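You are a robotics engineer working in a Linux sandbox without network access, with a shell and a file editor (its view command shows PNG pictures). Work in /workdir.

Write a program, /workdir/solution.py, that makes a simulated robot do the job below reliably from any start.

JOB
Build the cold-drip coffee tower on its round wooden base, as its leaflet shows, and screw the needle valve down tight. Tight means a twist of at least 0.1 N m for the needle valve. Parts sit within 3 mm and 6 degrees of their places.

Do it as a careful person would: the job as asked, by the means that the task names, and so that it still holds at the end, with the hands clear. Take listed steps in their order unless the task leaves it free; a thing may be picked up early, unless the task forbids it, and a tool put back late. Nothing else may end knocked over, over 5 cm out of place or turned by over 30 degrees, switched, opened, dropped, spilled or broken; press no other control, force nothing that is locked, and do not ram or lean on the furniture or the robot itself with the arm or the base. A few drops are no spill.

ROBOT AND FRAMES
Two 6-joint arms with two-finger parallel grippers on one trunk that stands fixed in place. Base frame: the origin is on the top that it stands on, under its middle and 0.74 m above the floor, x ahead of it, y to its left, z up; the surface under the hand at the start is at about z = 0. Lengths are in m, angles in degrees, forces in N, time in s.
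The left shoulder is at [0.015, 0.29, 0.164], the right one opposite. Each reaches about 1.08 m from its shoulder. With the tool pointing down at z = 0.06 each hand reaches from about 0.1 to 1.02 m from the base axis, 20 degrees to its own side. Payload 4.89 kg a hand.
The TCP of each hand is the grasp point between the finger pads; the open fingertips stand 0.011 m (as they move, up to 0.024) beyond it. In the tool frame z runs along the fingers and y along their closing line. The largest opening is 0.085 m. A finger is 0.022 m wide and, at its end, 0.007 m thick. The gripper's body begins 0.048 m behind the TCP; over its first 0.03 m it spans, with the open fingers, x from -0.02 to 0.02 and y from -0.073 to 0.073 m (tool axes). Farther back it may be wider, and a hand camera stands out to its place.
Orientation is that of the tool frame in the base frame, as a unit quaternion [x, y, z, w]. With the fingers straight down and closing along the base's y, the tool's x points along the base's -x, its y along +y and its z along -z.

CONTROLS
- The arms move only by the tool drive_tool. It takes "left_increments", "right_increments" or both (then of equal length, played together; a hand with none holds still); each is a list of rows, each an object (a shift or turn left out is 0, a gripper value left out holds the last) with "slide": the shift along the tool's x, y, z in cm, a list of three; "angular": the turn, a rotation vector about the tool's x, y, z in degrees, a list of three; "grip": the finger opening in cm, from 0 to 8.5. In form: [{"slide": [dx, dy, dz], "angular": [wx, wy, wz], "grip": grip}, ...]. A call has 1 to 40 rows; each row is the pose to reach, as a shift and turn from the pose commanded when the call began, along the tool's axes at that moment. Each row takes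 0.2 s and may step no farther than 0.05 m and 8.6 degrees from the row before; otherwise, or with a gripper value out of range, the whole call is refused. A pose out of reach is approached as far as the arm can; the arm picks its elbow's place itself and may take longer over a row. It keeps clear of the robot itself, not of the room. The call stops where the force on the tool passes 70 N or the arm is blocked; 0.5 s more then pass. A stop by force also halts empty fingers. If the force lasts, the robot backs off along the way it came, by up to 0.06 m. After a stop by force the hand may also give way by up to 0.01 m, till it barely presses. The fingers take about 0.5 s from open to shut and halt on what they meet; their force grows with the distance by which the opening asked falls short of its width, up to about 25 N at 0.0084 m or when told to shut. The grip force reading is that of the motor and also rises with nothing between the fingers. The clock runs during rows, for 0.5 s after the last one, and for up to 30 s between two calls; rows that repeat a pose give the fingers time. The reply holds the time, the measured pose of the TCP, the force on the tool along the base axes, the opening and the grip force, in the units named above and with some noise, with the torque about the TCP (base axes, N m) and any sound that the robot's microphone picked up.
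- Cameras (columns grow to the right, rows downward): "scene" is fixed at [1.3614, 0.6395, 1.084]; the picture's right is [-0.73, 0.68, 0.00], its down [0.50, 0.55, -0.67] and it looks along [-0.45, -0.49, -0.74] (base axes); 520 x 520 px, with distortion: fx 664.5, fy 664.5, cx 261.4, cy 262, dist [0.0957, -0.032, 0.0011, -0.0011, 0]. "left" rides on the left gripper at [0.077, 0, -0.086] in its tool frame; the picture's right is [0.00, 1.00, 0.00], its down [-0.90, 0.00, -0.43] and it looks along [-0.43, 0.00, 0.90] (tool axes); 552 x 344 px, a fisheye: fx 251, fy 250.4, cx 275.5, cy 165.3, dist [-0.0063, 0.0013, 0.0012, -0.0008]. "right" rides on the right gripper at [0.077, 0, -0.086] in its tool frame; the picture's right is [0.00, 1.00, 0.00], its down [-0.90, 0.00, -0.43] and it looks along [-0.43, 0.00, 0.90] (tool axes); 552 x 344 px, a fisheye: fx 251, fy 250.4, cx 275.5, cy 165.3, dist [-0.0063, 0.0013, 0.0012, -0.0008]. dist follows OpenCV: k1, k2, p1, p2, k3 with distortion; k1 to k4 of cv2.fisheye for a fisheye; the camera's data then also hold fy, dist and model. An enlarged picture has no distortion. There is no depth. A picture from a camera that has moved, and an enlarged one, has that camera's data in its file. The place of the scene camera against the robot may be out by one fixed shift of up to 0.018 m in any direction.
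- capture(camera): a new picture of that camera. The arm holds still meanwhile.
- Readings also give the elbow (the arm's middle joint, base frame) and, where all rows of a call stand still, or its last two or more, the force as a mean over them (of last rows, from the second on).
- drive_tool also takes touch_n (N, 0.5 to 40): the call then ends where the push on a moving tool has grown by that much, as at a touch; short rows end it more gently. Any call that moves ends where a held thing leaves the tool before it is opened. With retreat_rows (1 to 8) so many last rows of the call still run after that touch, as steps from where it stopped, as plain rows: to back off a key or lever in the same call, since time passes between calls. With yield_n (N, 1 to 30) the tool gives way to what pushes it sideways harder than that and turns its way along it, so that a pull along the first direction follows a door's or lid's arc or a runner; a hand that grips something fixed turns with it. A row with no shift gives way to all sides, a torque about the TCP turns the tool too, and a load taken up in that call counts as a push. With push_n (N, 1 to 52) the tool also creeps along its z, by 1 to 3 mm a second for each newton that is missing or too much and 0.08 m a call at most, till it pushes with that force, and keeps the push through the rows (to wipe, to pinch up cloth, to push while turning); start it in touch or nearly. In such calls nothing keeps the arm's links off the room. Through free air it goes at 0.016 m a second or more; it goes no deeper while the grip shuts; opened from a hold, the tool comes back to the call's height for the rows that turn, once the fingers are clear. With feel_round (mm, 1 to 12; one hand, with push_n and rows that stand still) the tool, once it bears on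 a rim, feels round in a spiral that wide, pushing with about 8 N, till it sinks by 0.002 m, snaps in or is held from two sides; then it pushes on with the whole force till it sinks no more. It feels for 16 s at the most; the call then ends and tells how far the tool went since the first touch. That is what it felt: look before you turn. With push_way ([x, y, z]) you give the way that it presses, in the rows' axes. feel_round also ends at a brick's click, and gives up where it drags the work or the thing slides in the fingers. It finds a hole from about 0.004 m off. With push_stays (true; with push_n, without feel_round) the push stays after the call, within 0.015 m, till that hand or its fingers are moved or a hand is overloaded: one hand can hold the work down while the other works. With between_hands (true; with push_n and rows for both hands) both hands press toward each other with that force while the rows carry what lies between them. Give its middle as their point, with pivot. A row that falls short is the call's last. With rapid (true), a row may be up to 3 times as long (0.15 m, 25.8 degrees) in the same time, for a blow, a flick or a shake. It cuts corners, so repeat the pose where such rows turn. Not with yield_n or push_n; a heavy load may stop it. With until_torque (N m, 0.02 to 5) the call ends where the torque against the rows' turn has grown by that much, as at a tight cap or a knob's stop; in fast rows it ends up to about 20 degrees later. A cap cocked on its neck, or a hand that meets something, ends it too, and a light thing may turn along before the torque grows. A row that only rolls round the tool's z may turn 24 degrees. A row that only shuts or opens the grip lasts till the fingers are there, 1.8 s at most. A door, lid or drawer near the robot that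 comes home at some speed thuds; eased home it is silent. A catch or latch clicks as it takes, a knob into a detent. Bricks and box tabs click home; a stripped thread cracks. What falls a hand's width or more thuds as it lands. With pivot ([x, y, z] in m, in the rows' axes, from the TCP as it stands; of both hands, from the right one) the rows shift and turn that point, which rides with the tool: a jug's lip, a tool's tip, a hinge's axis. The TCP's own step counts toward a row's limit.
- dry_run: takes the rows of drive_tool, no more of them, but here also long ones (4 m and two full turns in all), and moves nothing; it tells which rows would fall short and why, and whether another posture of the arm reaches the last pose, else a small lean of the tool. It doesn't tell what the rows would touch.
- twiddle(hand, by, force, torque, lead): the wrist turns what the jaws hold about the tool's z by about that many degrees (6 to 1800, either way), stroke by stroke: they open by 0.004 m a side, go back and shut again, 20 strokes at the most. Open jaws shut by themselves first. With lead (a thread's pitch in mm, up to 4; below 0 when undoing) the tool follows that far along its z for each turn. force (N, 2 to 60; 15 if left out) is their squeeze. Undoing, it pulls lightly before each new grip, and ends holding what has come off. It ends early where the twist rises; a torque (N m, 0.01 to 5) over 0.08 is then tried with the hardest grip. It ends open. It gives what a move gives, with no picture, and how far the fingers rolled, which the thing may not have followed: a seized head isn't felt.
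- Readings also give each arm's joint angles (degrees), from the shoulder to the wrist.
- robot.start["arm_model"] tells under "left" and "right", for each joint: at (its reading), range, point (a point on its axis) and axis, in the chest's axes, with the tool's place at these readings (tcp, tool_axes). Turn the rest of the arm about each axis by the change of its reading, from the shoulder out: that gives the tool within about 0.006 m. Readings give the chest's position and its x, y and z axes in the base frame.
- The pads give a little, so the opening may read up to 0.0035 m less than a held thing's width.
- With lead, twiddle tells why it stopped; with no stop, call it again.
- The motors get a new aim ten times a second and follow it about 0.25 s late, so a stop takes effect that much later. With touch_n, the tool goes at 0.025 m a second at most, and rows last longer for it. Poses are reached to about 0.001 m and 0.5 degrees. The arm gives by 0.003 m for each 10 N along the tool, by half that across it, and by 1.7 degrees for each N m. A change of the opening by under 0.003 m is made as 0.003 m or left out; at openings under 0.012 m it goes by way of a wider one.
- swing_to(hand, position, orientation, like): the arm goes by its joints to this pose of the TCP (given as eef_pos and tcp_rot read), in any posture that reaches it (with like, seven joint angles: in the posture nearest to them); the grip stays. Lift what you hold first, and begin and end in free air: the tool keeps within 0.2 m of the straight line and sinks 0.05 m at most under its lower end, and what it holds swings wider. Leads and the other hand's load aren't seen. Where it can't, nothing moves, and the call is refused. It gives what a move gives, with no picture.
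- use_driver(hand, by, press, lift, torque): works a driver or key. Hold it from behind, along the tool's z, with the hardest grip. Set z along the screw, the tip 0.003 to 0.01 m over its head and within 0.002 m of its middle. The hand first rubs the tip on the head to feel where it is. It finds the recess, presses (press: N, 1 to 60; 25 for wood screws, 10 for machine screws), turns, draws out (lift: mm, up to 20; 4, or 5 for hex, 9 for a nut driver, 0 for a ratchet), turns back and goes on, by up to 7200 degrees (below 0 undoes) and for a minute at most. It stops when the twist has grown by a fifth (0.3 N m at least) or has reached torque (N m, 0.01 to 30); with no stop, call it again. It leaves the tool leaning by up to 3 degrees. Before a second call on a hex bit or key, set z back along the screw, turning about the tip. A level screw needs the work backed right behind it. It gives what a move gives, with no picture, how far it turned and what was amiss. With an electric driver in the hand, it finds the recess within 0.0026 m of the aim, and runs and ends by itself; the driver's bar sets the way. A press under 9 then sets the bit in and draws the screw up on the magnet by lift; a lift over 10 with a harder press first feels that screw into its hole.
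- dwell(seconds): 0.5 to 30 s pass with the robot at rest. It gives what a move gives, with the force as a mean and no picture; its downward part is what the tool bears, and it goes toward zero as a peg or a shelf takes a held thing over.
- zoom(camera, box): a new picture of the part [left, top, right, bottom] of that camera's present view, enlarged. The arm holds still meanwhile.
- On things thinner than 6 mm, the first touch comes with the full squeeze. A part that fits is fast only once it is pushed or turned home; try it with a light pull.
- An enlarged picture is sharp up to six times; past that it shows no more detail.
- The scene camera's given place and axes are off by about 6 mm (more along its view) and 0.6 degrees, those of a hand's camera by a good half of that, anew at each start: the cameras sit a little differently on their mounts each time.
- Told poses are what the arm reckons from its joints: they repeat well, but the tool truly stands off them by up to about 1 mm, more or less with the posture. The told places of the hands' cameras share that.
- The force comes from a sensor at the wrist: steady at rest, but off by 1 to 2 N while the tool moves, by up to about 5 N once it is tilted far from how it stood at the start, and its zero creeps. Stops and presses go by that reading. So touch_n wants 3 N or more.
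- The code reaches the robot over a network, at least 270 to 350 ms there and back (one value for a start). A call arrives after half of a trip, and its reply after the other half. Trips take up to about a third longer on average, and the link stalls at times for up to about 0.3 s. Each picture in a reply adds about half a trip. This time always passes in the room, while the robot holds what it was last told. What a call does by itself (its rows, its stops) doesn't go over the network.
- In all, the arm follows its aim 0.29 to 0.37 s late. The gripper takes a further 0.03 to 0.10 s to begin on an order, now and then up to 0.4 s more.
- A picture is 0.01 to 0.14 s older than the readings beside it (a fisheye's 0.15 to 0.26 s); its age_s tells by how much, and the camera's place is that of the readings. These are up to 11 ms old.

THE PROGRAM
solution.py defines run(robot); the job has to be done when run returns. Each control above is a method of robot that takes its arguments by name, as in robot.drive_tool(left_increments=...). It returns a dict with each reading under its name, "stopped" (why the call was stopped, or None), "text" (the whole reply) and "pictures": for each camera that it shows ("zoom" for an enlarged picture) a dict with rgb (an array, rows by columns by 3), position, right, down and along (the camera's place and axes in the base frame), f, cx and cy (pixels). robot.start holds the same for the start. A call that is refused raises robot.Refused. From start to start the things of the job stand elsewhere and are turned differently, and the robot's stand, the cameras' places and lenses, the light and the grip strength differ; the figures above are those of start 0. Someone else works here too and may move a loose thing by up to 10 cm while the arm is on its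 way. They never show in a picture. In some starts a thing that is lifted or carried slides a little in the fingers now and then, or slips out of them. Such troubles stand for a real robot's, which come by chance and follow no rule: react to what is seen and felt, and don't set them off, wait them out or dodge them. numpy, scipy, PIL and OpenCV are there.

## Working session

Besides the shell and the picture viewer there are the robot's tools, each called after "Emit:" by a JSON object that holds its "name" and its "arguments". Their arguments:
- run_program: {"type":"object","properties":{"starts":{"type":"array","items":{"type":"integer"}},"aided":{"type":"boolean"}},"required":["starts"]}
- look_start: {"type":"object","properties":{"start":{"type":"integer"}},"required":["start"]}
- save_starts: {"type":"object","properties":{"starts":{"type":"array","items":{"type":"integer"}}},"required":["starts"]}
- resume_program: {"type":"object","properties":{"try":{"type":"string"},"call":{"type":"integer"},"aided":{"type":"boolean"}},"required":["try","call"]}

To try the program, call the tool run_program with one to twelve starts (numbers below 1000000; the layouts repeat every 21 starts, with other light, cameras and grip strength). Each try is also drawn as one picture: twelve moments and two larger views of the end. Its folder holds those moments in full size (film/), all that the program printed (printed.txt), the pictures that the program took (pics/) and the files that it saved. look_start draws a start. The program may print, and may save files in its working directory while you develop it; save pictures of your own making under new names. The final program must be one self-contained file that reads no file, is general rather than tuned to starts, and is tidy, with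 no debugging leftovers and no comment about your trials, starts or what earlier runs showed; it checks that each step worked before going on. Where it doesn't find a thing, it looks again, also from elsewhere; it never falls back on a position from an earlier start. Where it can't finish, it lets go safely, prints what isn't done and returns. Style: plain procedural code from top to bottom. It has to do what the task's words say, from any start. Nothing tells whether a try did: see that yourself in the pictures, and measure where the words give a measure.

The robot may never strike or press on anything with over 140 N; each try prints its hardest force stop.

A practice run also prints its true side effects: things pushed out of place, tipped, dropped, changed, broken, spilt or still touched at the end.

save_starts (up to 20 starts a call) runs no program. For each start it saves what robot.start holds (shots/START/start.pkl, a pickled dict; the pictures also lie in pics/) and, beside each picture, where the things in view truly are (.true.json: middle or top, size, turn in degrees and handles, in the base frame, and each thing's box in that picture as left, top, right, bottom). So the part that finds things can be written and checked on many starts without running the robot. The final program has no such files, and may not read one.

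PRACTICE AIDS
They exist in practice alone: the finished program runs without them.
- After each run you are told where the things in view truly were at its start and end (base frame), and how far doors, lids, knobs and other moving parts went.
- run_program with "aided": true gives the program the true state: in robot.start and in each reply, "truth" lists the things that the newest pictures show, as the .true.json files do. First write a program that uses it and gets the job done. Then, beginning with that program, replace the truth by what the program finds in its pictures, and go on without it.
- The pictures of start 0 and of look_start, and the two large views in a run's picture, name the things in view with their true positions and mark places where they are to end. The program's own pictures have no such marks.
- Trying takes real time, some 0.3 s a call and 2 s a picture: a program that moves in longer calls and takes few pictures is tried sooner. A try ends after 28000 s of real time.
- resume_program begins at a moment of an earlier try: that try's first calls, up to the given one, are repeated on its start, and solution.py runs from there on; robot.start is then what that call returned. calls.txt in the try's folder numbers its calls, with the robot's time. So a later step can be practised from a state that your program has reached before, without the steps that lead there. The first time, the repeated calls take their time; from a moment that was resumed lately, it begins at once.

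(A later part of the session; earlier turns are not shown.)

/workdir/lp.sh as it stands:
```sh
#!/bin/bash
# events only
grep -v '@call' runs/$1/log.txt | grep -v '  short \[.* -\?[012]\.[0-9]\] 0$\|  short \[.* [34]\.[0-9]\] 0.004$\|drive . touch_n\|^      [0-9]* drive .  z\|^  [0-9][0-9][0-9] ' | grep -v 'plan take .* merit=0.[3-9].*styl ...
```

View /workdir/runs/042_start13/film.png

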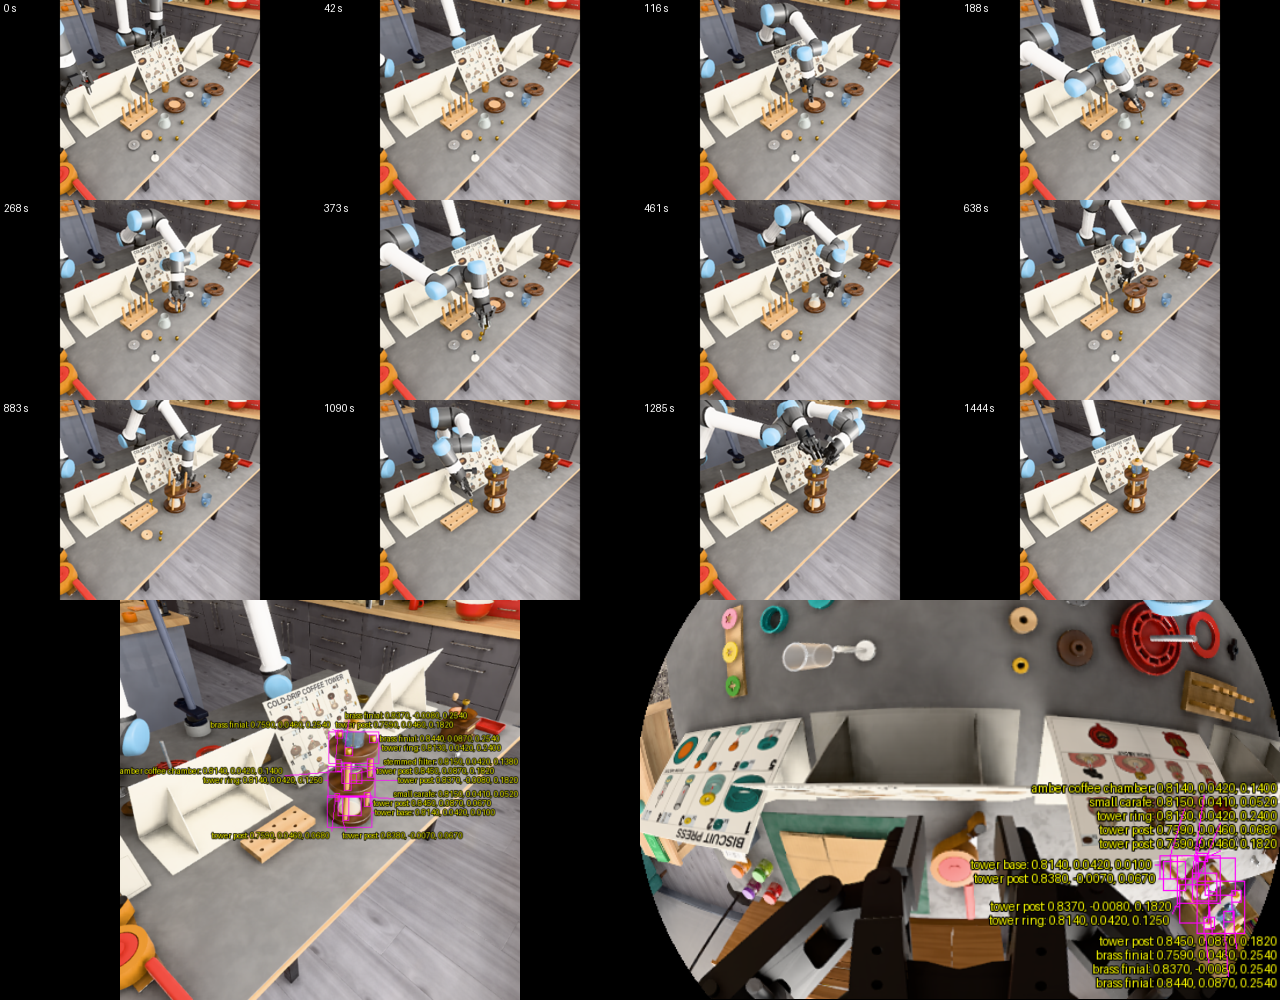

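```bash
cd /workdir && for s in 13 12 2; do echo "== $s"; bash lp.sh 042_start$s 70 | cut -c1-4000; echo; done
```

```text
== 13
survey [] 4;surveyed;learnt;pull finial right [0.9] [240] [-12] [-17.3 10];TRUTH @71 finial now at [927 -33 13];pull finial right [0.9] [240] [-12] [-17.3 10];TRUTH @80 finial now at [908 -26 13];pull finial right [1] [220] [0] [-17.3 10];TRUTH @89 finial now at [892 -15 13];relocate finial 0.8773 [770 460 0] [0 0 1];TRUTH @115 finial now at [769 461 13];pull finial right [0.5] [30] [0] [-19.3 -5.2];TRUTH @130 finial now at [971 -158 13];pull finial right [0.7] [0] [0] [-19.3 -5.2];TRUTH @139 finial now at [951 -162 13];pull finial right [0.7] [0] [0] [-17.3 -10];TRUTH @148 finial now at [933 -174 13];pull finial right [0.8] [340] [-12] [-17.3 -10];TRUTH @157 finial now at [915 -186 13];pull finial right [0.8] [30] [-12] [-4.8 1.3];TRUTH @166 finial now at [909 -183 13];staged;TRUTH @192 carafe now at [815 42 52];TRUTH @208 funnel now at [814 42 90];TRUTH @223 post now at [845 87 68];TRUTH @241 post now at [838 -7 68];TRUTH @256 post now at [759 46 68];TRUTH @278 ring now at [814 42 125];TRUTH @293 chamber now at [815 42 140];short [-0.2 0.2 21.2] 0.021;TRUTH @310 filter now at [815 42 138];TRUTH @341 post now at [845 87 183];TRUTH @356 post now at [837 -7 183];TRUTH @371 post now at [760 46 183];TRUTH @378 ring now at [769 282 10];search ring 3 [769.8 280.8 0] [0 0 1] 0.5567;TROUBLE the ring has moved;TRUTH @402 ring now at [814 42 240];TRUTH @417 finial now at [845 88 254];TRUTH @433 finial now at [838 -7 254];TRUTH @448 finial now at [759 46 254];screw worth=6.95 holder=left hand=right [315 310 305 300 295 290 285 2;513 drive r until_torque z=342.8 F=[2.1 0.8 -1.5] M=[0.18 -0.01 0.13] ;stroke 38.46 True 0.14;517 drive r until_torque z=342.1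 F=[4.1 1 1.5] M=[-0.21 0.00 -0.29] w=;stroke 109.8 False -0.14;521 drive r until_torque z=342.1 F=[5.1 1.2 0.9] M=[-0.18 -0.04 -0.22];stroke 109.9 False -0.11;525 drive r until_torque z=342.2 F=[5.1 1.4 1.4] M=[-0.18 0.04 -0.28] ;stroke 110 False -0.055;529 drive r until_torque z=341.8 F=[4 0.1 0.6] M=[-0.14 -0.03 -0.22] w;str
oke 109.8 False -0.015;533 drive r until_torque z=340.9 F=[5.1 -0.1 1.5] M=[-0.11 0.08 -0.21];stroke 110.2 False -0.045;537 drive r until_torque z=340.8 F=[5 0.8 1.1] M=[-0.16 0.02 -0.27] w=;stroke 110.2 False -0.12;541 drive r until_torque z=340.8 F=[1.3 1.1 -1.9] M=[0.20 -0.01 0.06] ;stroke 32.38 True 0.065;545 drive r until_torque z=340.3 F=[5.5 1 -1.8] M=[-0.15 -0.05 -0.28] ;stroke 110 False -0.095;549 drive r until_torque z=340.4 F=[5 0.6 0.7] M=[-0.17 -0.14 -0.22] w;stroke 109.9 False -0.085;553 drive r until_torque z=340.1 F=[0 1 0.4] M=[0.14 -0.04 -0.01] w=22;stroke 17.11 True 0.03;557 drive r until_torque z=340.2 F=[1.7 -0.3 0.5] M=[0.22 0.00 0.10] w;stroke 29.84 False 0.085;561 drive r until_torque z=340.3 F=[0.5 0.5 0.9] M=[0.18 -0.04 0.06] w;stroke 29.99 False 0.09;565 drive r until_torque z=340.5 F=[0.2 0.1 -0.5] M=[0.19 0.00 0.02] w;stroke 18.68 True 0.01;569 drive r until_torque z=340.2 F=[0.6 -0.1 -1.3] M=[0.22 -0.09 0.07];stroke 29.45 True 0.085;573 drive r until_torque z=340.1 F=[-1.2 -1 -0.3] M=[0.23 -0.19 -0.19];stroke 2.785 True -0.095;stroke 9.502 False 0.145;stroke 9.352 False 0.25;stroke 9.169 False 0.2;stroke 9.361 False 0.29;593 drive r until_torque z=340.1 F=[-0.9 0.1 -0.7] M=[0.06 0.00 -0.24];stroke 1.013 True -0.165;stroke 8.628 False 0.42;stroke 8.847 False 0.285;stroke 8.999 False 0.285;stroke 8.994 False 0.335;DONE 617 1443.6 112.507712832;

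== 12
survey [] 4;surveyed;learnt;pull funnel left [0.9] [130] [-12] [-52 30];TRUTH @72 funnel now at [919 81 9];pull funnel left [1] [120] [0] [-3.5 3.5];pull chamber right [0.9] [220] [-12] [-62.8 -16.8];TRUTH @106 chamber now at [921 -96 33];short [-0.6 -0.6 12.6] 0;staged;TROUBLE the carafe has slipped out of the fingers;search carafe 2 [712.7 200 0] [0 0 1] 0.6912;TRUTH @151 carafe now at [821 4 52];TRUTH @166 funnel now at [821 4 90];TRUTH @182 post now at [858 -36 68];TRUTH @199 post now at [838 56 68];short [-0.3 0.1 6.8] 0;TRUTH @225 post now at [768 -8 68];TRUTH @247 ring now at [822 4 125];TRUTH @263 chamber now at [822 5 140];TRUTH @266 filter now at [924 -250 27];TRUTH @267 filter now at [915 -279 27];search filter 3 [914.5 -279.7 0] [0 0 1] 0.7489;TROUBLE the filter has moved;short [-0.4 0.4 7] 0.007;TRUTH @285 filter now at [822 6 138];TRUTH @315 post now at [859 -36 183];TRUTH @332 post now at [838 56 183];TRUTH @348 post now at [768 -8 183];TRUTH @371 ring now at [821 4 240];TRUTH @387 finial now at [859 -36 254];TRUTH @402 finial now at [838 57 254];TRUTH @417 finial now at [768 -8 254];screw worth=6.31 holder=right hand=left [105 100 95 90 85 80 75 70 65 ;474 drive l until_torque z=343.7 F=[-2.4 -3.2 2.8] M=[0.00 -0.10 0.05];stroke 94.95 False 0.03;478 drive l until_torque z=343.9 F=[-3.3 -2.5 1.4] M=[-0.06 -0.08 0.08;stroke 94.92 False 0.085;482 drive l until_torque z=343.8 F=[-0.7 -1.6 1.5] M=[0.07 0.03 -0.08];stroke 88.69 True -0.085;486 drive l until_torque z=343.6 F=[-2.4 -0.5 2.2] M=[0.01 0.02 -0.04];stroke 95 False 0;490 drive l until_torque z=342.8 F=[-2.2 -0.9 2.8] M=[-0.14 -0.05 0.08;stroke 95.1 False 0.115;494 drive l until_torque z=343 F=[-3 -2.4 2.8] M=[0.03 -0.02 -0.04] w=;stroke 95.13 False -0.005;498 drive l until_torque z=342.8 F=[-3.3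 -0.7 2.2] M=[-0.12 -0.14 0.08;stroke 95.05 False 0.06;502 drive l until_torque z=342.3 F=[-4.1 -1.6 2.1] M=[-0.07 -0.06 0.03;stroke 95.16 False 0.02;506 drive l until_torque z=342.9 F=[-4.4 -0.8 1.3] M=[-
0.14 -0.18 0.02;stroke 95.18 False 0.05;510 drive l until_torque z=342.2 F=[-4.8 -1.5 2.9] M=[-0.15 -0.02 0.01;stroke 94.98 False -0.005;514 drive l until_torque z=342.7 F=[0.7 -0.5 2.7] M=[0.03 -0.09 0.02] ;stroke 30.19 False 0.06;518 drive l until_torque z=342.3 F=[-0.9 -1.1 2.9] M=[-0.07 0.04 0.02];stroke 30.02 False 0.015;522 drive l until_torque z=342.2 F=[0.1 -0.4 2.6] M=[0.05 -0.05 0.02] ;stroke 30.19 False 0.02;526 drive l until_torque z=342 F=[1.1 -0.2 2.6] M=[-0.06 -0.04 -0.03] ;stroke 29.81 False -0.02;530 drive l until_torque z=342.2 F=[-0.2 0.2 1.2] M=[-0.05 -0.01 -0.17;stroke 23.69 True -0.135;534 drive l until_torque z=342.4 F=[-0.3 0 1.1] M=[0.04 0.12 -0.13] w=;stroke 1.866 True -0.115;stroke 9.135 False 0.23;stroke 9.166 False 0.265;stroke 9.209 False 0.175;stroke 9.354 False 0.23;DONE 558 1305 109.700235665;

== 2
survey [] 4;surveyed;learnt;pull sieve right [0.9] [220] [-12] [-21.2 21.2];pull sieve right [0.9] [220] [-12] [-15 26];pull sieve right [0.9] [220] [-12] [-10 17.3];staged;TRUTH @115 carafe now at [826 -33 52];TRUTH @131 funnel now at [827 -33 90];TRUTH @146 post now at [854 14 68];TRUTH @163 post now at [853 -80 68];short [0.2 -0.1 7.2] 0;TRUTH @187 post now at [771 -32 68];TRUTH @209 ring now at [826 -33 125];TRUTH @224 chamber now at [827 -33 140];short [-0.5 0.4 7.1] 0.007;TRUTH @240 filter now at [826 -32 138];TRUTH @273 post now at [854 14 183];TRUTH @288 post now at [853 -80 183];TRUTH @303 post now at [772 -32 183];TROUBLE the ring has slipped out of the fingers;TRUTH @317 ring now at [812 250 10];search ring 2 [812.9 251.4 0] [0 0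 1] 0.5702;TRUTH @339 ring now at [826 -32 240];TRUTH @355 finial now at [854 15 254];TRUTH @370 finial now at [853 -80 254];take finial merit=0.299 hand=left turn=300 lean=15 style=0;TRUTH @386 finial now at [772 -32 254];screw worth=6.05 holder=left hand=right [200 195 190 185 180 175 170 1;445 drive r until_torque z=342.8 F=[1.9 -0.2 1.1] M=[-0.05 0.16 0.13] ;stroke 70.19 True 0.045;449 drive r until_torque z=343.3 F=[1.3 0 1.4] M=[-0.07 0.07 0.05] w=2;stroke 63.29 True -0.01;453 drive r until_torque z=342.7 F=[0.2 0.7 1.8] M=[-0.05 0.09 0.04] w;stroke 59.63 True -0.07;457 drive r until_torque z=343.4 F=[0.4 0.7 1.6] M=[-0.05 0.09 0.06] w;stroke 59.46 True -0.045;461 drive r until_torque z=342.9 F=[0.2 -0.3 0.9] M=[0.01 0.05 0.07] w;stroke 66.12 True -0.02;465 drive r until_torque z=342.7 F=[2.1 0.3 2.1] M=[-0.09 0.15 0.07] w;stroke 57.35 True -0.005;469 drive r until_torque z=342.3 F=[0 0.5 2.1] M=[-0.03 0.05 0.07] w=2;stroke 51.75 True 0.02;473 drive r until_torque z=342.6 F=[0.8 -0.3 1.2] M=[-0.08 0.07 0.06] ;stroke 56.57 True -0.04;477 drive r until_torque z=342.1 F=[0.9 -0.7 1.5] M=[0.02 0.18 0.16] w;stroke 72.89 True 0.055;481 drive r until_torque z=341.9 F=[-0.3 1.1 2] M=[-0.09 0.13 0.05] w=;stroke 59.89 True -0.025;485 
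drive r until_torque z=341.5 F=[0.6 1.1 2.3] M=[-0.17 0.13 0.07] w;stroke 41.86 True 0.03;489 drive r until_torque z=341.9 F=[0.2 -0.3 1] M=[-0.03 0.05 0.06] w=;stroke 56.19 True -0.025;493 drive r until_torque z=341.3 F=[0.8 -0.1 1.9] M=[-0.07 0.24 0.09] ;stroke 65.7 True -0.005;497 drive r until_torque z=341.8 F=[0.3 1.1 2.9] M=[-0.08 0.05 0.04] w;stroke 50.88 True -0.05;501 drive r until_torque z=341.9 F=[0 0.6 2] M=[-0.18 0.13 0.05] w=21.;stroke 41.33 True -0.015;505 drive r until_torque z=341.2 F=[1 -2.3 0.8] M=[0.08 0.09 0.09] w=2;stroke 71.02 True -0.03;509 drive r until_torque z=341.2 F=[-0.1 2.5 5.8] M=[-0.30 0.15 0.10] ;stroke 30.15 False 0.03;513 drive r until_torque z=341 F=[-0.4 2.7 5.3] M=[-0.22 0.07 0.02] w=;stroke 29.81 False -0.025;517 drive r until_torque z=341.3 F=[-0.6 2.5 6.4] M=[-0.33 0.12 0.08] ;stroke 30.14 False -0.01;521 drive r until_torque z=341 F=[-1 1.6 6.6] M=[-0.27 0.14 0.11] w=21;stroke 30.11 False 0.07;525 drive r until_torque z=341.1 F=[0.7 1.8 2.4] M=[-0.32 0.02 -0.03] ;stroke 10.57 True -0.13;stroke 9.405 False 0.17;stroke 9.511 False 0.195;stroke 9.485 False 0.19;stroke 9.24 False 0.26;545 drive r until_torque z=341 F=[-0.1 1.1 2.7] M=[-0.41 -0.05 -0.08] ;stroke 1.888 True -0.215;stroke 8.99 False 0.27;stroke 9.325 False 0.35;stroke 9.233 False 0.23;stroke 9.182 False 0.195;DONE 569 1340.7 103.787436566;
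```

```bash
cd /workdir && cp -r src /workdir/tmp/src_042 && cat src/a_head.py src/c_parts.py src/e_move.py src/k_act.py
```

```text
import contextlib

import cv2
import numpy as np
from scipy import ndimage
from scipy.optimize import least_squares
from scipy.sparse.csgraph import dijkstra
from scipy.spatial.transform import Rotation

MM = 0.001
UP = np.array([0.0, 0.0, 1.0])
SIDE = {"left": 1.0, "right": -1.0}
OTHER = {"left": "right", "right": "left"}


class Trouble(Exception):
    """A step cannot be finished."""


# ---------------------------------------------------------------- the parts

# Each part is turned from a profile: (radius, height) in mm, from its foot up the outside and down the inside.
# The socket is the mouth of the needle's hole in the rack.
PROFILES = {
    "base": [(0, 0), (68.5, 0), (70, 1.5), (70, 18.5), (68.5, 20), (38.3, 20), (36.8, 18.5), (36.8, 17), (0, 17)],
    "ring": [(24.5, 0), (66.5, 0), (68, 1.5), (68, 18.5), (66.5, 20), (24.5, 20), (23.2, 18.5), (23.2, 1.5)],
    "post": [(0, 0), (4, 0), (5, 1), (5, 9.5), (6.5, 9.5), (7.5, 10.5), (7.5, 103.5), (6.5, 104.5), (5, 104.5), (5, 113), (4, 114), (0, 114)],
    "carafe": [(0, 0), (33, 0), (36, 3), (36, 23), (23, 55), (23, 72), (20, 72), (20, 55), (33, 23), (33, 3), (0, 3)],
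    "funnel": [(3.7, 0), (17.2, 0), (19.2, 2), (19.2, 7), (27, 7), (27, 16), (26, 17), (7.5, 13), (3.7, 7)],
    "chamber": [(2, 0), (20.7, 0), (22.25, 1.5), (22.25, 28), (27.5, 28), (27.5, 66), (25, 66), (25, 34), (19.7, 28), (19.7, 2.5), (2, 2.5)],
    "filter": [(0, 0), (17.5, 0), (18.5, 1), (18.5, 3.5), (17.8, 4.2), (2, 4.2), (2, 42), (6.5, 42), (6.5, 52.5), (5, 54), (0, 54)],
    "sieve": [(0, 0), (23, 0), (24.5, 1.5), (24.5, 5), (27.5, 5), (27.5, 8), (27, 8.5), (6, 8.5), (6, 20.5), (4.5, 22), (0, 22)],
    "finial": [(0, 0), (3.7, 0), (4.8, 1.2), (4.8, 9.5), (7.7, 9.5), (8.9, 10.7), (8.9, 21.3), (7.5, 25), (0, 27)],
    "vessel": [(3, 0), (20.7, 0), (22.25, 1.5), (22.25, 24.4), (29.5, 24.4), (29.5, 77), (27, 77), (27, 30), (19.7, 24), (19.7, 3), (7.5, 3), (7.5, 16), (6.5, 16), (3, 13)],
    "lid": [(3.8, 0), (24.8, 0), (26.3, 1.5), (26.3, 6), (29.3, 6), (29.3, 15.5), (27.8, 17), (5.3, 17), (3.8, 15.5)],
    "needle": [(0, 0), (1.6, 0), (3, 1.4), (3, 77), (10.8, 77), (10.8, 89), (9.8, 89.7), (0, 89.7)],
    "socket": [(0, 0), (3.7, 0), (3.7, 0.1), (0, 0.1)],
}
# The corners of each profile that show as edges even where they are not its outline.
CREASES = {"base": [4, 5, 7], "ring": [4, 5, 6], "post": [9, 10], "carafe": [5, 6], "funnel": [], "chamber": [5, 6], "filter": [7, 9],
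           "sieve": [7, 8], "finial": [1, 4, 7], "vessel": [5, 6, 11, 13], "lid": [6, 7, 8], "needle": [6], "socket": [2]}
# The three post holes of the base and of a ring, in the part's frame.
HOLES = 0.054 * np.array([[np.cos(a), np.sin(a), 0] for a in np.radians([0, 120, 240])])
HOLE_RADIUS = 0.0056
GLASS = ("carafe", "chamber", "vessel")


def distance_table(profile):
    """The signed distance to a profile for each half millimetre of radius and height, from 10 mm under its foot."""
    inside = np.zeros((540, 340), np.uint8)
    cv2.fillPoly(inside, [np.round((np.array(profile) + [0, 10]) * 64).astype(np.int32)], 1, shift=4)
    return np.float32(ndimage.distance_transform_edt(1 - inside) - ndimage.distance_transform_edt(inside))[::2, ::2] / 4 * MM


DISTANCES = {kind: distance_table(profile) for kind, profile in PROFILES.items()}
RADIUS = {kind: max(r for r, _ in profile) * MM for kind, profile in PROFILES.items()}
HEIGHT = {kind: max(z for _, z in profile) * MM for kind, profile in PROFILES.items()}

# Where on a part (radius, height) its colour shows, and the limits of that colour against the table's:
# the logarithms of brightness, of red over green and of green over blue.
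WHITE = ((0.0, 1.0), (-0.14, 0.06), (-0.15, 0.1))
COLOURS = {
    "base": ((20, 17), ((-0.4, 0.8), (-0.14, 0.4), (0.05, 0.6))), "ring": ((40, 20), ((-1.0, 0.35), (0.04, 0.6), (0.0, 0.6))),
    "post": ((3, 95), ((-1.0, 0.6), (-0.1, 0.5), (0.15, 1.3))), "carafe": ((14, 40), ((-0.2, 0.5), (-0.1, 0.03), (-0.08, 0.06))),
    "funnel": ((18, 14), WHITE), "chamber": ((14, 40), ((-0.8, 0.25), (0.05, 0.5), (0.14, 1.3))),
    "filter": ((11, 4), WHITE), "sieve": ((21, 8), ((-0.2, 0.9), *WHITE[1:])),
    "finial": ((4, 20), ((-0.8, 0.4), (-0.12, 0.4), (0.55, 3.0))), "vessel": ((17, 45), ((-0.7, 0.3), (-0.5, -0.04), (-0.5, -0.03))),
    "lid": ((17, 17), ((0.0, 0.8), (-0.14, 0.3), (-0.04, 0.45))), "needle": ((6, 90), ((-0.8, 0.4), (-0.12, 0.4), (0.4, 3.0))),
}
COUNTS = {"base": 1, "ring": 2, "carafe": 1, "funnel": 1, "chamber": 1, "filter": 1, "sieve": 1, "vessel": 1, "lid": 1, "finial": 3}
# The rack's size, the places of the posts and of the needle in it, and how high their feet stand there.
RACK = np.array([0.092, 0.214, 0.0225])
RACK_PLACES = [("post", -0.023, 0.042 * k, 0.013) for k in range(-2, 3)] + [("post", 0.023, 0.042, 0.013), ("needle", 0.023, 0.084, 0.0058)]
LEAFLET_HEIGHT, LEAFLET_LEAN, LEAFLET_FOOT = 0.259, 0.149, 0.195
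RADIUS["leaflet"], HEIGHT["leaflet"] = 0.21, LEAFLET_HEIGHT
# The least share of a part's edges that must agree with a picture.
LEAST = {"base": 0.4, "ring": 0.38, "post": 0.35, "carafe": 0.42, "funnel": 0.5, "chamber": 0.36, "filter": 0.42, "sieve": 0.4,
         "finial": 0.42, "vessel": 0.36, "lid": 0.4, "needle": 0.38, "socket": 0.42}
# Parts that may lie on their side: the height of the foot's middle then, and how the axis rises (degrees).
LYING = {"finial": (0.009, 0), "post": (0.0075, 0), "needle": (0.003, 6), "filter": (0.0178, -13.5),
         "vessel": (0.0295, 0), "chamber": (0.0275, 0), "carafe": (0.036, 0)}
# Where a part is pinched: its width there, the lowest height on its axis that the pads cover, the lowest height
# that a pad's corner may reach, and how much higher it can still be held (all in mm).
GRIPS = {"carafe": (46, 56.5, 0, 6), "funnel": (54, 6.5, 2, 3.5), "post": (15, 80, 0, 10), "ring": (47.5, 3, 2.5, 4), "chamber": (55, 45, 0, 10),
         "filter": (13, 42, 0, 3), "sieve": (12, 10, 10, 2.5), "finial": (18, 12, 11.7, 2.5), "vessel": (59, 55, 0, 11),
         "lid": (58.6, 7.2, 2, 2), "needle": (22, 78, 78, 2), "base": (33, 3, 2.5, 4)}
# The order of the leaflet: what comes next, the height of its foot over the base's foot, and how deep it goes in (mm).
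STEPS = [("carafe", 17, 3), ("funnel", 82, 7), *[("post", 10.5, 9.5)] * 3, ("ring", 115, 9.5), ("chamber", 107, 28), ("filter", 111, 62),
         ("sieve", 168, 5), *[("post", 125.5, 9.5)] * 3, ("ring", 230, 9.5), *[("finial", 240.5, 9.5)] * 3, ("vessel", 225.6, 24.4),
         ("lid", 296.6, 6), ("needle", 238.4, 75.5)]
# Parts that may be let go some way (mm) over their seats, since they slide home by themselves.
SHORTS = {"filter": (0, 7, 14, 21), "finial": (0, 4), "post": (0, 4)}

# ---------------------------------------------------------------- moving

def ask(job, control, **arguments):
    """Call one of the robot's controls, keep its readings, and follow what the hands hold."""
    try:
        reply = getattr(job["robot"], control)(**arguments)
    except job["robot"].Refused as refusal:
        raise Trouble(f"the robot has refused a call: {refusal}")
    job["now"].update({k: v for k, v in reply.items() if k.startswith(("left_", "right_", "time"))})
    for hand, held in job["held"].items():
        if held is not None:
            p, axes = tcp(job, hand)
            held["foot"], held["axes"] = p + axes @ held["in_hand"][0], axes @ held["in_hand"][1]
            if job["now"][hand + "_grip_width"] < 0.6 * GRIPS[held["kind"]][0] * MM or "left the tool" in (reply["stopped"] or ""):
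                held["lost"], job["held"][hand], job["aim"][hand] = True, None, (p, axes)
                raise Trouble(f"the {held['kind']} has slipped out of the fingers")
    return reply


def tcp(job, hand):
    """The measured place and axes of a hand."""
    now = job["now"]
    return np.array(now[hand + "_eef_pos"]), Rotation.from_quat(now[hand + "_tcp_rot"]).as_matrix()


def angle_between(a, b):
    """The angle (degrees) between two orientations."""
    return np.degrees(np.arccos(np.clip((np.sum(a * b, (-2, -1)) - 1) / 2, -1, 1)))


def play(job, hand, poses, grip=None, **options):
    """Drive through TCP poses, one row each; ends early where the robot stops."""
    for first in range(0, len(poses), 40):
        p0, axes0 = job["aim"][hand]
        rows = [{"slide": (100 * (p - p0) @ axes0).tolist(),
                 "angular": Rotation.from_matrix(axes0.T @ axes).as_rotvec(degrees=True).tolist()}
                for p, axes in poses[first:first + 40]]
        if grip is not None:
            rows[0]["grip"] = float(np.clip(100 * grip, 0, 8.5))
        reply = ask(job, "drive_tool", **{hand + "_increments": rows}, **options)
        job["aim"][hand] = poses[first:first + 40][-1]
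        if "out of reach" in reply["text"]:
            reply["stopped"] = reply["stopped"] or "out of reach"
        if reply["stopped"] or "push_n" in options or "yield_n" in options:
            job["aim"][hand] = tcp(job, hand)
            if reply["stopped"]:
                break
    return reply


def straight(start, goal, step=0.03):
    """TCP poses along a straight line, the start left out."""
    (p0, axes0), (p1, axes1) = start, goal
    turn = Rotation.from_matrix(axes0.T @ axes1).as_rotvec()
    count = int(max(np.linalg.norm(p1 - p0) / step, np.degrees(np.linalg.norm(turn)) / 7) + 0.999) or 1
    return [(p0 + (p1 - p0) * t, axes0 @ Rotation.from_rotvec(turn * t).as_matrix()) for t in np.arange(1, count + 1) / count]


def slide(job, hand, p, axes=None, step=0.03, rest=0, **options):
    """Move the TCP in a straight line."""
    poses = straight(job["aim"][hand], (np.array(p, float), job["aim"][hand][1] if axes is None else axes), step)
    return play(job, hand, poses + poses[-1:] * rest, **options)


def set_grip(job, hand, opening):
    return play(job, hand, [job["aim"][hand]], grip=opening)


def travel(job, hand, p, axes, grip=None):
    """Take a hand to a pose by a way that is clear of everything known."""
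    goal, job["goal"] = joints_for(hand, p, axes)[0], (hand, p, axes)
    balls = hand_balls(job, hand)
    if grip is not None:
        balls = np.vstack([balls, gripper_balls(grip)])
    route = None if np.isnan(goal).any() else find_route(job, hand, goal, balls)
    if route is None:
        raise Trouble(f"no clear way for the {hand} hand")
    q = np.vstack([between(a, b, 0.1) for a, b in zip(route, route[1:])])
    places, turns = arm_at(hand, q)[:2]
    # A part is carried slowly, so that it does not roll far if it slips.
    steps = 0.042 if job["held"][hand] is None else [0.014, 0.014, 0.025]
    length = np.r_[0, np.cumsum(np.maximum(np.linalg.norm(np.diff(places, axis=0) / steps, axis=1),
                                           angle_between(turns[1:], turns[:-1]) / 7.4))]
    count = int(length[-1]) + 2
    pace = np.cumsum(np.r_[0.6, np.ones(count - 2), 0.4])
    picks = np.searchsorted(length, pace / pace[-1] * length[-1])[:-1]
    reply = play(job, hand, [(places[k], turns[k]) for k in picks] + [(np.array(p, float), axes)] * 2, grip=grip)
    if reply["stopped"]:
        raise Trouble(f"the {hand} arm was stopped on its way")
    job["aim"][hand] = tcp(job, hand)


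# ---------------------------------------------------------------- watching the parts

def note(*words):
    pass


def others_than(job, thing):
    return [t for t in job["things"] + job["blocks"] if t is not thing and not t.get("lost")]


def move_to(thing, pose):
    thing["foot"], thing["axes"] = pose["foot"].copy(), pose["axes"]


def inspect(job, hand, thing, freedom, target=None, wider=()):
    """A close look at a thing, and its fit; wider searches are taken only where they agree clearly better."""
    kind, others = thing["kind"], others_than(job, thing)
    picture = look(job, hand, middle_of(thing) if target is None else target, max(RADIUS[kind], 0.4 * HEIGHT[kind]) + 0.022)
    turns = np.arange(-8, 9, 2) if "holes" in thing and not any(thing is t for t in job["built"][1:]) else np.zeros(1)
    fits = [fit(picture, shifted(thing, np.radians([0, 0, 0, 0, 0, turn])), freedom, others) for turn in turns]
    seen = fits[np.argmax([f["agree"] for f in fits] - 0.003 * abs(turns))]
    for factor in wider:
        rough = fit(picture, thing, freedom * factor, others)
        if rough["agree"] > seen["agree"] + 0.03:
            seen = max(seen, fit(picture, rough, freedom, others), key=lambda f: f["agree"])
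    return {**seen, "there": seen["agree"] > LEAST[kind] * (1.15 if kind == "finial" else 0.9) and seen["in_view"] > 0.2, "picture": picture}


def view_from_above(job, target, taken):
    """A wide picture round a point of the table, from another side than those already taken; None if there is no way."""
    headings, leans, aways = (a.ravel() for a in np.meshgrid(np.arange(0, 360, 15.0), np.arange(-50, 31, 10.0), [0.27, 0.35, 0.45]))
    axes = tool_axes(headings, leans)
    sights = axes @ [-0.2, 0, 0.98]
    places = target - aways[:, None] * sights - axes @ CAMERA_IN_TOOL
    worth = -sights[:, 2] - aways
    for picture in taken:
        worth = worth * np.minimum(np.linalg.norm(target - aways[:, None] * sights - picture["eye"], axis=1) / 0.2, 1)
    merits = np.array([ease(job, hand, places, axes, 0.085, [0 * UP, -0.04 * UP]) * worth.clip(0) for hand in SIDE])
    side, best = np.unravel_index(merits.argmax(), merits.shape)
    hand = list(SIDE)[side]
    try:
        park(job, OTHER[hand])
        travel(job, hand, places[best], axes[best], grip=0.085 if job["held"][hand] is None else None)
    except Trouble:
        return None
    return look(job, hand, target, 0.15)


def best_rest(job, thing, pictures, area, strictness):
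    """The pose in this area, or else a pose that the part has had, in which it agrees best with the pictures; None if none agrees."""
    known = [t for t in others_than(job, thing) if "kind" in t and not is_held(job, t)]
    poses = [thing, thing.get("home"), thing.get("seat"), *find_parts(pictures, {thing["kind"]: 1}, area, known, 0, True, strictness)]
    options = [fit_all(pictures, {**thing, "foot": pose["foot"], "axes": pose["axes"]}, loose(2, 0, 0, 2 * ("holes" in thing) + 3 * lies(pose)), known, 0.25)
               for pose in poses if pose]
    options = [fits[:3] for fits in options if fits and fits[0]["agree"] > strictness * least_for(fits[0])]
    return max(options, key=lambda fits: np.mean([f["agree"] for f in fits]) - least_for(fits[0]), default=[None])[0]


def find_again(job, thing, at_hand=()):
    """Look for a part that is not where it was: first close by, then all over the table."""
    def with_screens(picture, target):
        return {**picture, "target": target, "screens": [dict(held) for held in job["held"].values() if held is not None]}

    thing["lost"], last, pictures = True, middle_of(thing) * [1, 1, 0], [with_screens(picture, None) for picture in at_hand]
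    low, high = sorted(fence["foot"][1] - np.sign(fence["foot"][1]) * fence["block"][1] / 2 for fence in job["fences"])
    all_over = [np.array([x, y, 0]) for y in np.arange(low + 0.1, high, 0.19) for x in (0.74, 0.94)]
    for targets, area, strictness in (([last] * 2, last[:2] + [[-0.13], [0.13]], 1.1), ([last] * 2, last[:2] + [[-0.16], [0.16]], 1.05),
                                      (all_over, WORK_AREA, 1.0), (all_over, WORK_AREA, 0.85)):
        for target in targets:
            picture = view_from_above(job, target, [p for p in pictures if p["target"] is target])
            pictures += [with_screens(picture, target)] if picture else []
        found = best_rest(job, thing, pictures, area, strictness)
        note("search", thing["kind"], len(pictures), found and found["foot"] * 1000, found and found["axes"][:, 2], found and found["agree"])
        if found:
            move_to(thing, found)
            thing["lost"] = False
            return
    raise Trouble(f"the {thing['kind']} cannot be found")


def sight(job, hand, thing):
    """Take a close look at a resting part and correct its place; tells whether it was about there, or had to be looked for."""
    freedom = loose(2, 1, 0, 3 * lies(thing) + 1.5 * ("holes" in thing))
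    if thing["kind"] == "needle" and not lies(thing):
        freedom = np.vstack([loose(0.7, 0.5), np.radians(1.5) * np.array([[0, -0.037, 0, 1, 0, 0], [0.037, 0, 0, 0, 1, 0]])])
    seen = inspect(job, hand, thing, freedom, wider=[2.5])
    note("look", thing, seen)
    if thing["kind"] == "finial" and not lies(thing):
        over = shifted(thing, np.r_[(seen["foot"] - thing["foot"]) * [1, 1, 0], np.pi, 0, 0])
        for _ in range(2):
            over = fit(seen["picture"], over, loose(3), others_than(job, thing))
        if over["agree"] > max(seen["agree"] + 0.15 * is_fallen(thing), 0.55):
            note("over", over["agree"])
            move_to(thing, over)
            return False
    if not seen["there"]:
        find_again(job, thing, [seen["picture"]])
        return False
    ray = middle_of(seen) - seen["picture"]["eye"]
    seen["foot"][:2] += ray[:2] * (thing["foot"][2] - seen["foot"][2]) / min(ray[2], -0.6 * np.linalg.norm(ray))
    seen["foot"][2] = thing["foot"][2]
    moved = np.linalg.norm(seen["foot"] - thing["foot"])
    move_to(thing, seen)
    return moved < 0.006


def check_hold(job, hand):
    """See how the part sits in the fingers; tells whether it sits about as it did."""
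    thing, (p, axes) = job["held"][hand], tcp(job, hand)
    freedom = np.zeros((5, 6))
    freedom[:3, :3], freedom[3:, 3:] = axes.T * np.array([[1.5], [1.0], [1.5]]) * MM, axes.T[:2] * np.radians([[0.5], [2]])
    if "holes" in thing:
        freedom = np.vstack([freedom, loose(spin=1.5)])
    seen = inspect(job, hand, thing, freedom, wider=[2.5, 5])
    note("hold", thing, seen)
    if not seen["there"]:
        return True
    slid = np.linalg.norm(seen["foot"] - thing["foot"]) > 0.005 or angle_between(seen["axes"], thing["axes"]) > 6
    move_to(thing, seen)
    thing["in_hand"] = axes.T @ (seen["foot"] - p), axes.T @ seen["axes"]
    return not slid


def measure_seat(job, hand, seat):
    """Look at what a part is to stand on, and correct its seat by that."""
    for support in seat["on"]:
        target = support["foot"] + HEIGHT[support["kind"]] * UP * (0.9 if support["kind"] == "post" else 0.7)
        seen = inspect(job, hand, support, loose(2, 1, 0, 1.5 * ("holes" in support)), target)
        note("seat", support, seen)
        if seen["there"]:
            off = (seen["foot"] - support["foot"]) * [1, 1, 0]
            move_to(support, {**seen, "foot": support["foot"] + off * np.clip(np.linalg.norm(off) / 0.002, 0.7, 1)})
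        elif support is job["built"][-1] is job["built"][0] and seen["in_view"] > 0.2:
            support["lost"] = True
            raise Trouble("the base is not where it was")
    if len(seat["on"]) == 3:
        feet = np.array([post["foot"] for post in seat["on"]])
        spokes = (feet - feet.mean(0)) @ [1, 1j, 0]
        seat["foot"][:2], seat["axes"] = feet.mean(0)[:2], turned(np.angle((spokes**3).sum(), deg=True) / 3)
    elif seat["on"]:
        support = seat["on"][0]
        holes = support["foot"] + (HOLES if seat["kind"] in ("post", "finial") else np.zeros((1, 3))) @ support["axes"].T
        seat["foot"][:2] = holes[np.linalg.norm((holes - seat["foot"])[:, :2], axis=1).argmin(), :2]


# ---------------------------------------------------------------- taking and setting down

NUDGES = [0 * UP] * 2 + [far * turned(angle)[:, 0] for far, step in ((0.0015, 90), (0.003, 60)) for angle in range(0, 360, step)]


def grasp_of(thing):
    """The tool's pose in the frame of the part that it holds."""
    place, axes = thing["in_hand"]
    return -axes.T @ place, axes.T


def pose_on(thing, grasp, turn):
    places, axes = poses_round(thing, grasp, turn)
    return places[0, 0], axes[0, 0]


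def as_seat(kind, pose):
    """A resting pose as a seat to set a part down in."""
    return {"kind": kind, "foot": pose["foot"].copy(), "axes": pose["axes"], "depth": 0.02, "on": []}


def take(job, thing, plan):
    """Pinch a part as planned and lift it."""
    hand, kind, lift = plan["hand"], thing["kind"], lift_for(thing) * UP
    note("plan", "take", kind, {**plan, "lean": LEANS[plan["number"]], "style": STYLES[plan["number"]]})
    park(job, OTHER[hand])
    p, axes = pose_on(thing, plan["grasp"], plan["turn"])
    travel(job, hand, p + lift, axes, grip=plan["opening"])
    if not sight(job, hand, thing):
        raise Trouble(f"the {kind} has moved")
    p, axes = pose_on(thing, plan["grasp"], plan["turn"])
    slide(job, hand, p + 0.85 * lift, axes)
    if slide(job, hand, p, step=0.005, touch_n=5)["stopped"] and tcp(job, hand)[0][2] > p[2] + 0.002:
        slide(job, hand, p + lift)
        raise Trouble(f"the fingers met something over the {kind}")
    set_grip(job, hand, 0)
    if abs(job["now"][hand + "_grip_width"] - GRIPS[kind][0] * MM) > 0.004:
        set_grip(job, hand, plan["opening"])
        slide(job, hand, p + lift, step=0.012)
        raise Trouble(f"the fingers have missed the {kind}")
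    p, axes = tcp(job, hand)
    own_axes = thing["axes"] if "holes" in thing else thing["axes"] @ turned(plan["turn"])
    thing["in_hand"] = axes.T @ (thing["foot"] - p) * [1, kind == "ring", 1], axes.T @ own_axes
    if kind != "needle":
        thing["home"] = as_seat(kind, thing)
    job["held"][hand] = thing
    slide(job, hand, job["aim"][hand][0] + lift, step=0.012)


def over_seat(job, hand, seat):
    """The tool pose, nearest in turn to the present one, that has the held part in its seat."""
    (places,), (axes,) = poses_round(seat, grasp_of(job["held"][hand]), np.arange(0, 360, 120 if "holes" in seat else 0.25))
    nearest = angle_between(axes, job["aim"][hand][1]).argmin()
    return places[nearest], axes[nearest]


def hover(job, hand, thing, grasp, seat, rise=0.0, grip=None):
    """Take a hand over a seat in the best turn for its grasp; tells how far over the seat it is to let go."""
    turns = np.arange(0, 360, 120) if "holes" in seat else spins(seat)
    (merits,), (shorts,) = setting_merits(job, hand, thing, seat, grasp, turns)
    (places,), (axes,) = poses_round(seat, grasp, turns)
    best = (merits * (1 - 0.0003 * angle_between(axes, job["aim"][hand][1]))).argmax()
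    if merits[best] <= 0:
        raise Trouble(f"the {hand} hand cannot bring the {seat['kind']} to its place")
    park(job, OTHER[hand])
    travel(job, hand, places[best] + (seat["depth"] + 0.014 + rise) * UP, axes[best], grip)
    return shorts[best]


def bring_home(job, hand, seat):
    """Lower a held part into its seat till it is home."""
    thing, depth = job["held"][hand], seat["depth"]
    thing["seat"] = seat
    for nudge in NUDGES:
        short = hover(job, hand, thing, grasp_of(thing), seat)
        if not check_hold(job, hand):
            continue
        measure_seat(job, hand, seat)
        p, axes = over_seat(job, hand, seat)
        slide(job, hand, p + nudge + (depth + 0.008) * UP, axes)
        slide(job, hand, p + nudge + (depth + 0.003) * UP, rest=1)
        for _ in range(3):
            slide(job, hand, p + nudge + (short or -0.003) * UP, step=0.0015, touch_n=4)
            left = tcp(job, hand)[0][2] - p[2] - short
            if left < 0.002:
                break
        note("short", (tcp(job, hand)[0] - p) * 1000, short)
        if left < 0.003:
            return
        slide(job, hand, p + nudge + (depth + 0.014) * UP, step=0.008)
    raise Trouble(f"the {seat['kind']} does not go home")


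def settle(thing, seat):
    """Take a part to be in its seat, with the turn about its axis that it has."""
    move_to(thing, {**seat, "axes": thing["axes"] if is_fallen(seat) else turned(np.degrees(np.arctan2(*thing["axes"][1::-1, 0])))})


def let_go(job, hand, seat):
    """Open the fingers, draw the hand off, and see that the part stays in its seat."""
    thing, job["held"][hand] = job["held"][hand], None
    top = job["aim"][hand][0] + (seat["foot"][2] - thing["foot"][2] + max(seat["depth"] + 0.014, 0.03)) * UP
    set_grip(job, hand, job["now"][hand + "_grip_width"] + 0.007)
    settle(thing, seat)
    slide(job, hand, top, step=0.012)
    if not seat["on"]:
        sight(job, hand, thing)
        return
    seen = inspect(job, hand, thing, loose(1.5, 1.5, 2 * (thing["kind"] != "needle"), 1.5 * ("holes" in thing)), wider=[3])
    note("done", thing, seen)
    off = (seen["foot"] - seat["foot"]) @ seen["picture"]["axes"] * [1, 1, 0.45]
    if not seen["there"]:
        thing["lost"] = True
    elif np.linalg.norm(off) > 0.005 or seen["axes"][:, 2] @ seat["axes"][:, 2] < np.cos(np.radians(6)):
        move_to(thing, seen)
    else:
        return
    raise Trouble(f"the {seat['kind']} has not stayed in its place")


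def set_down(job, hand, seat):
    bring_home(job, hand, seat)
    let_go(job, hand, seat)
```

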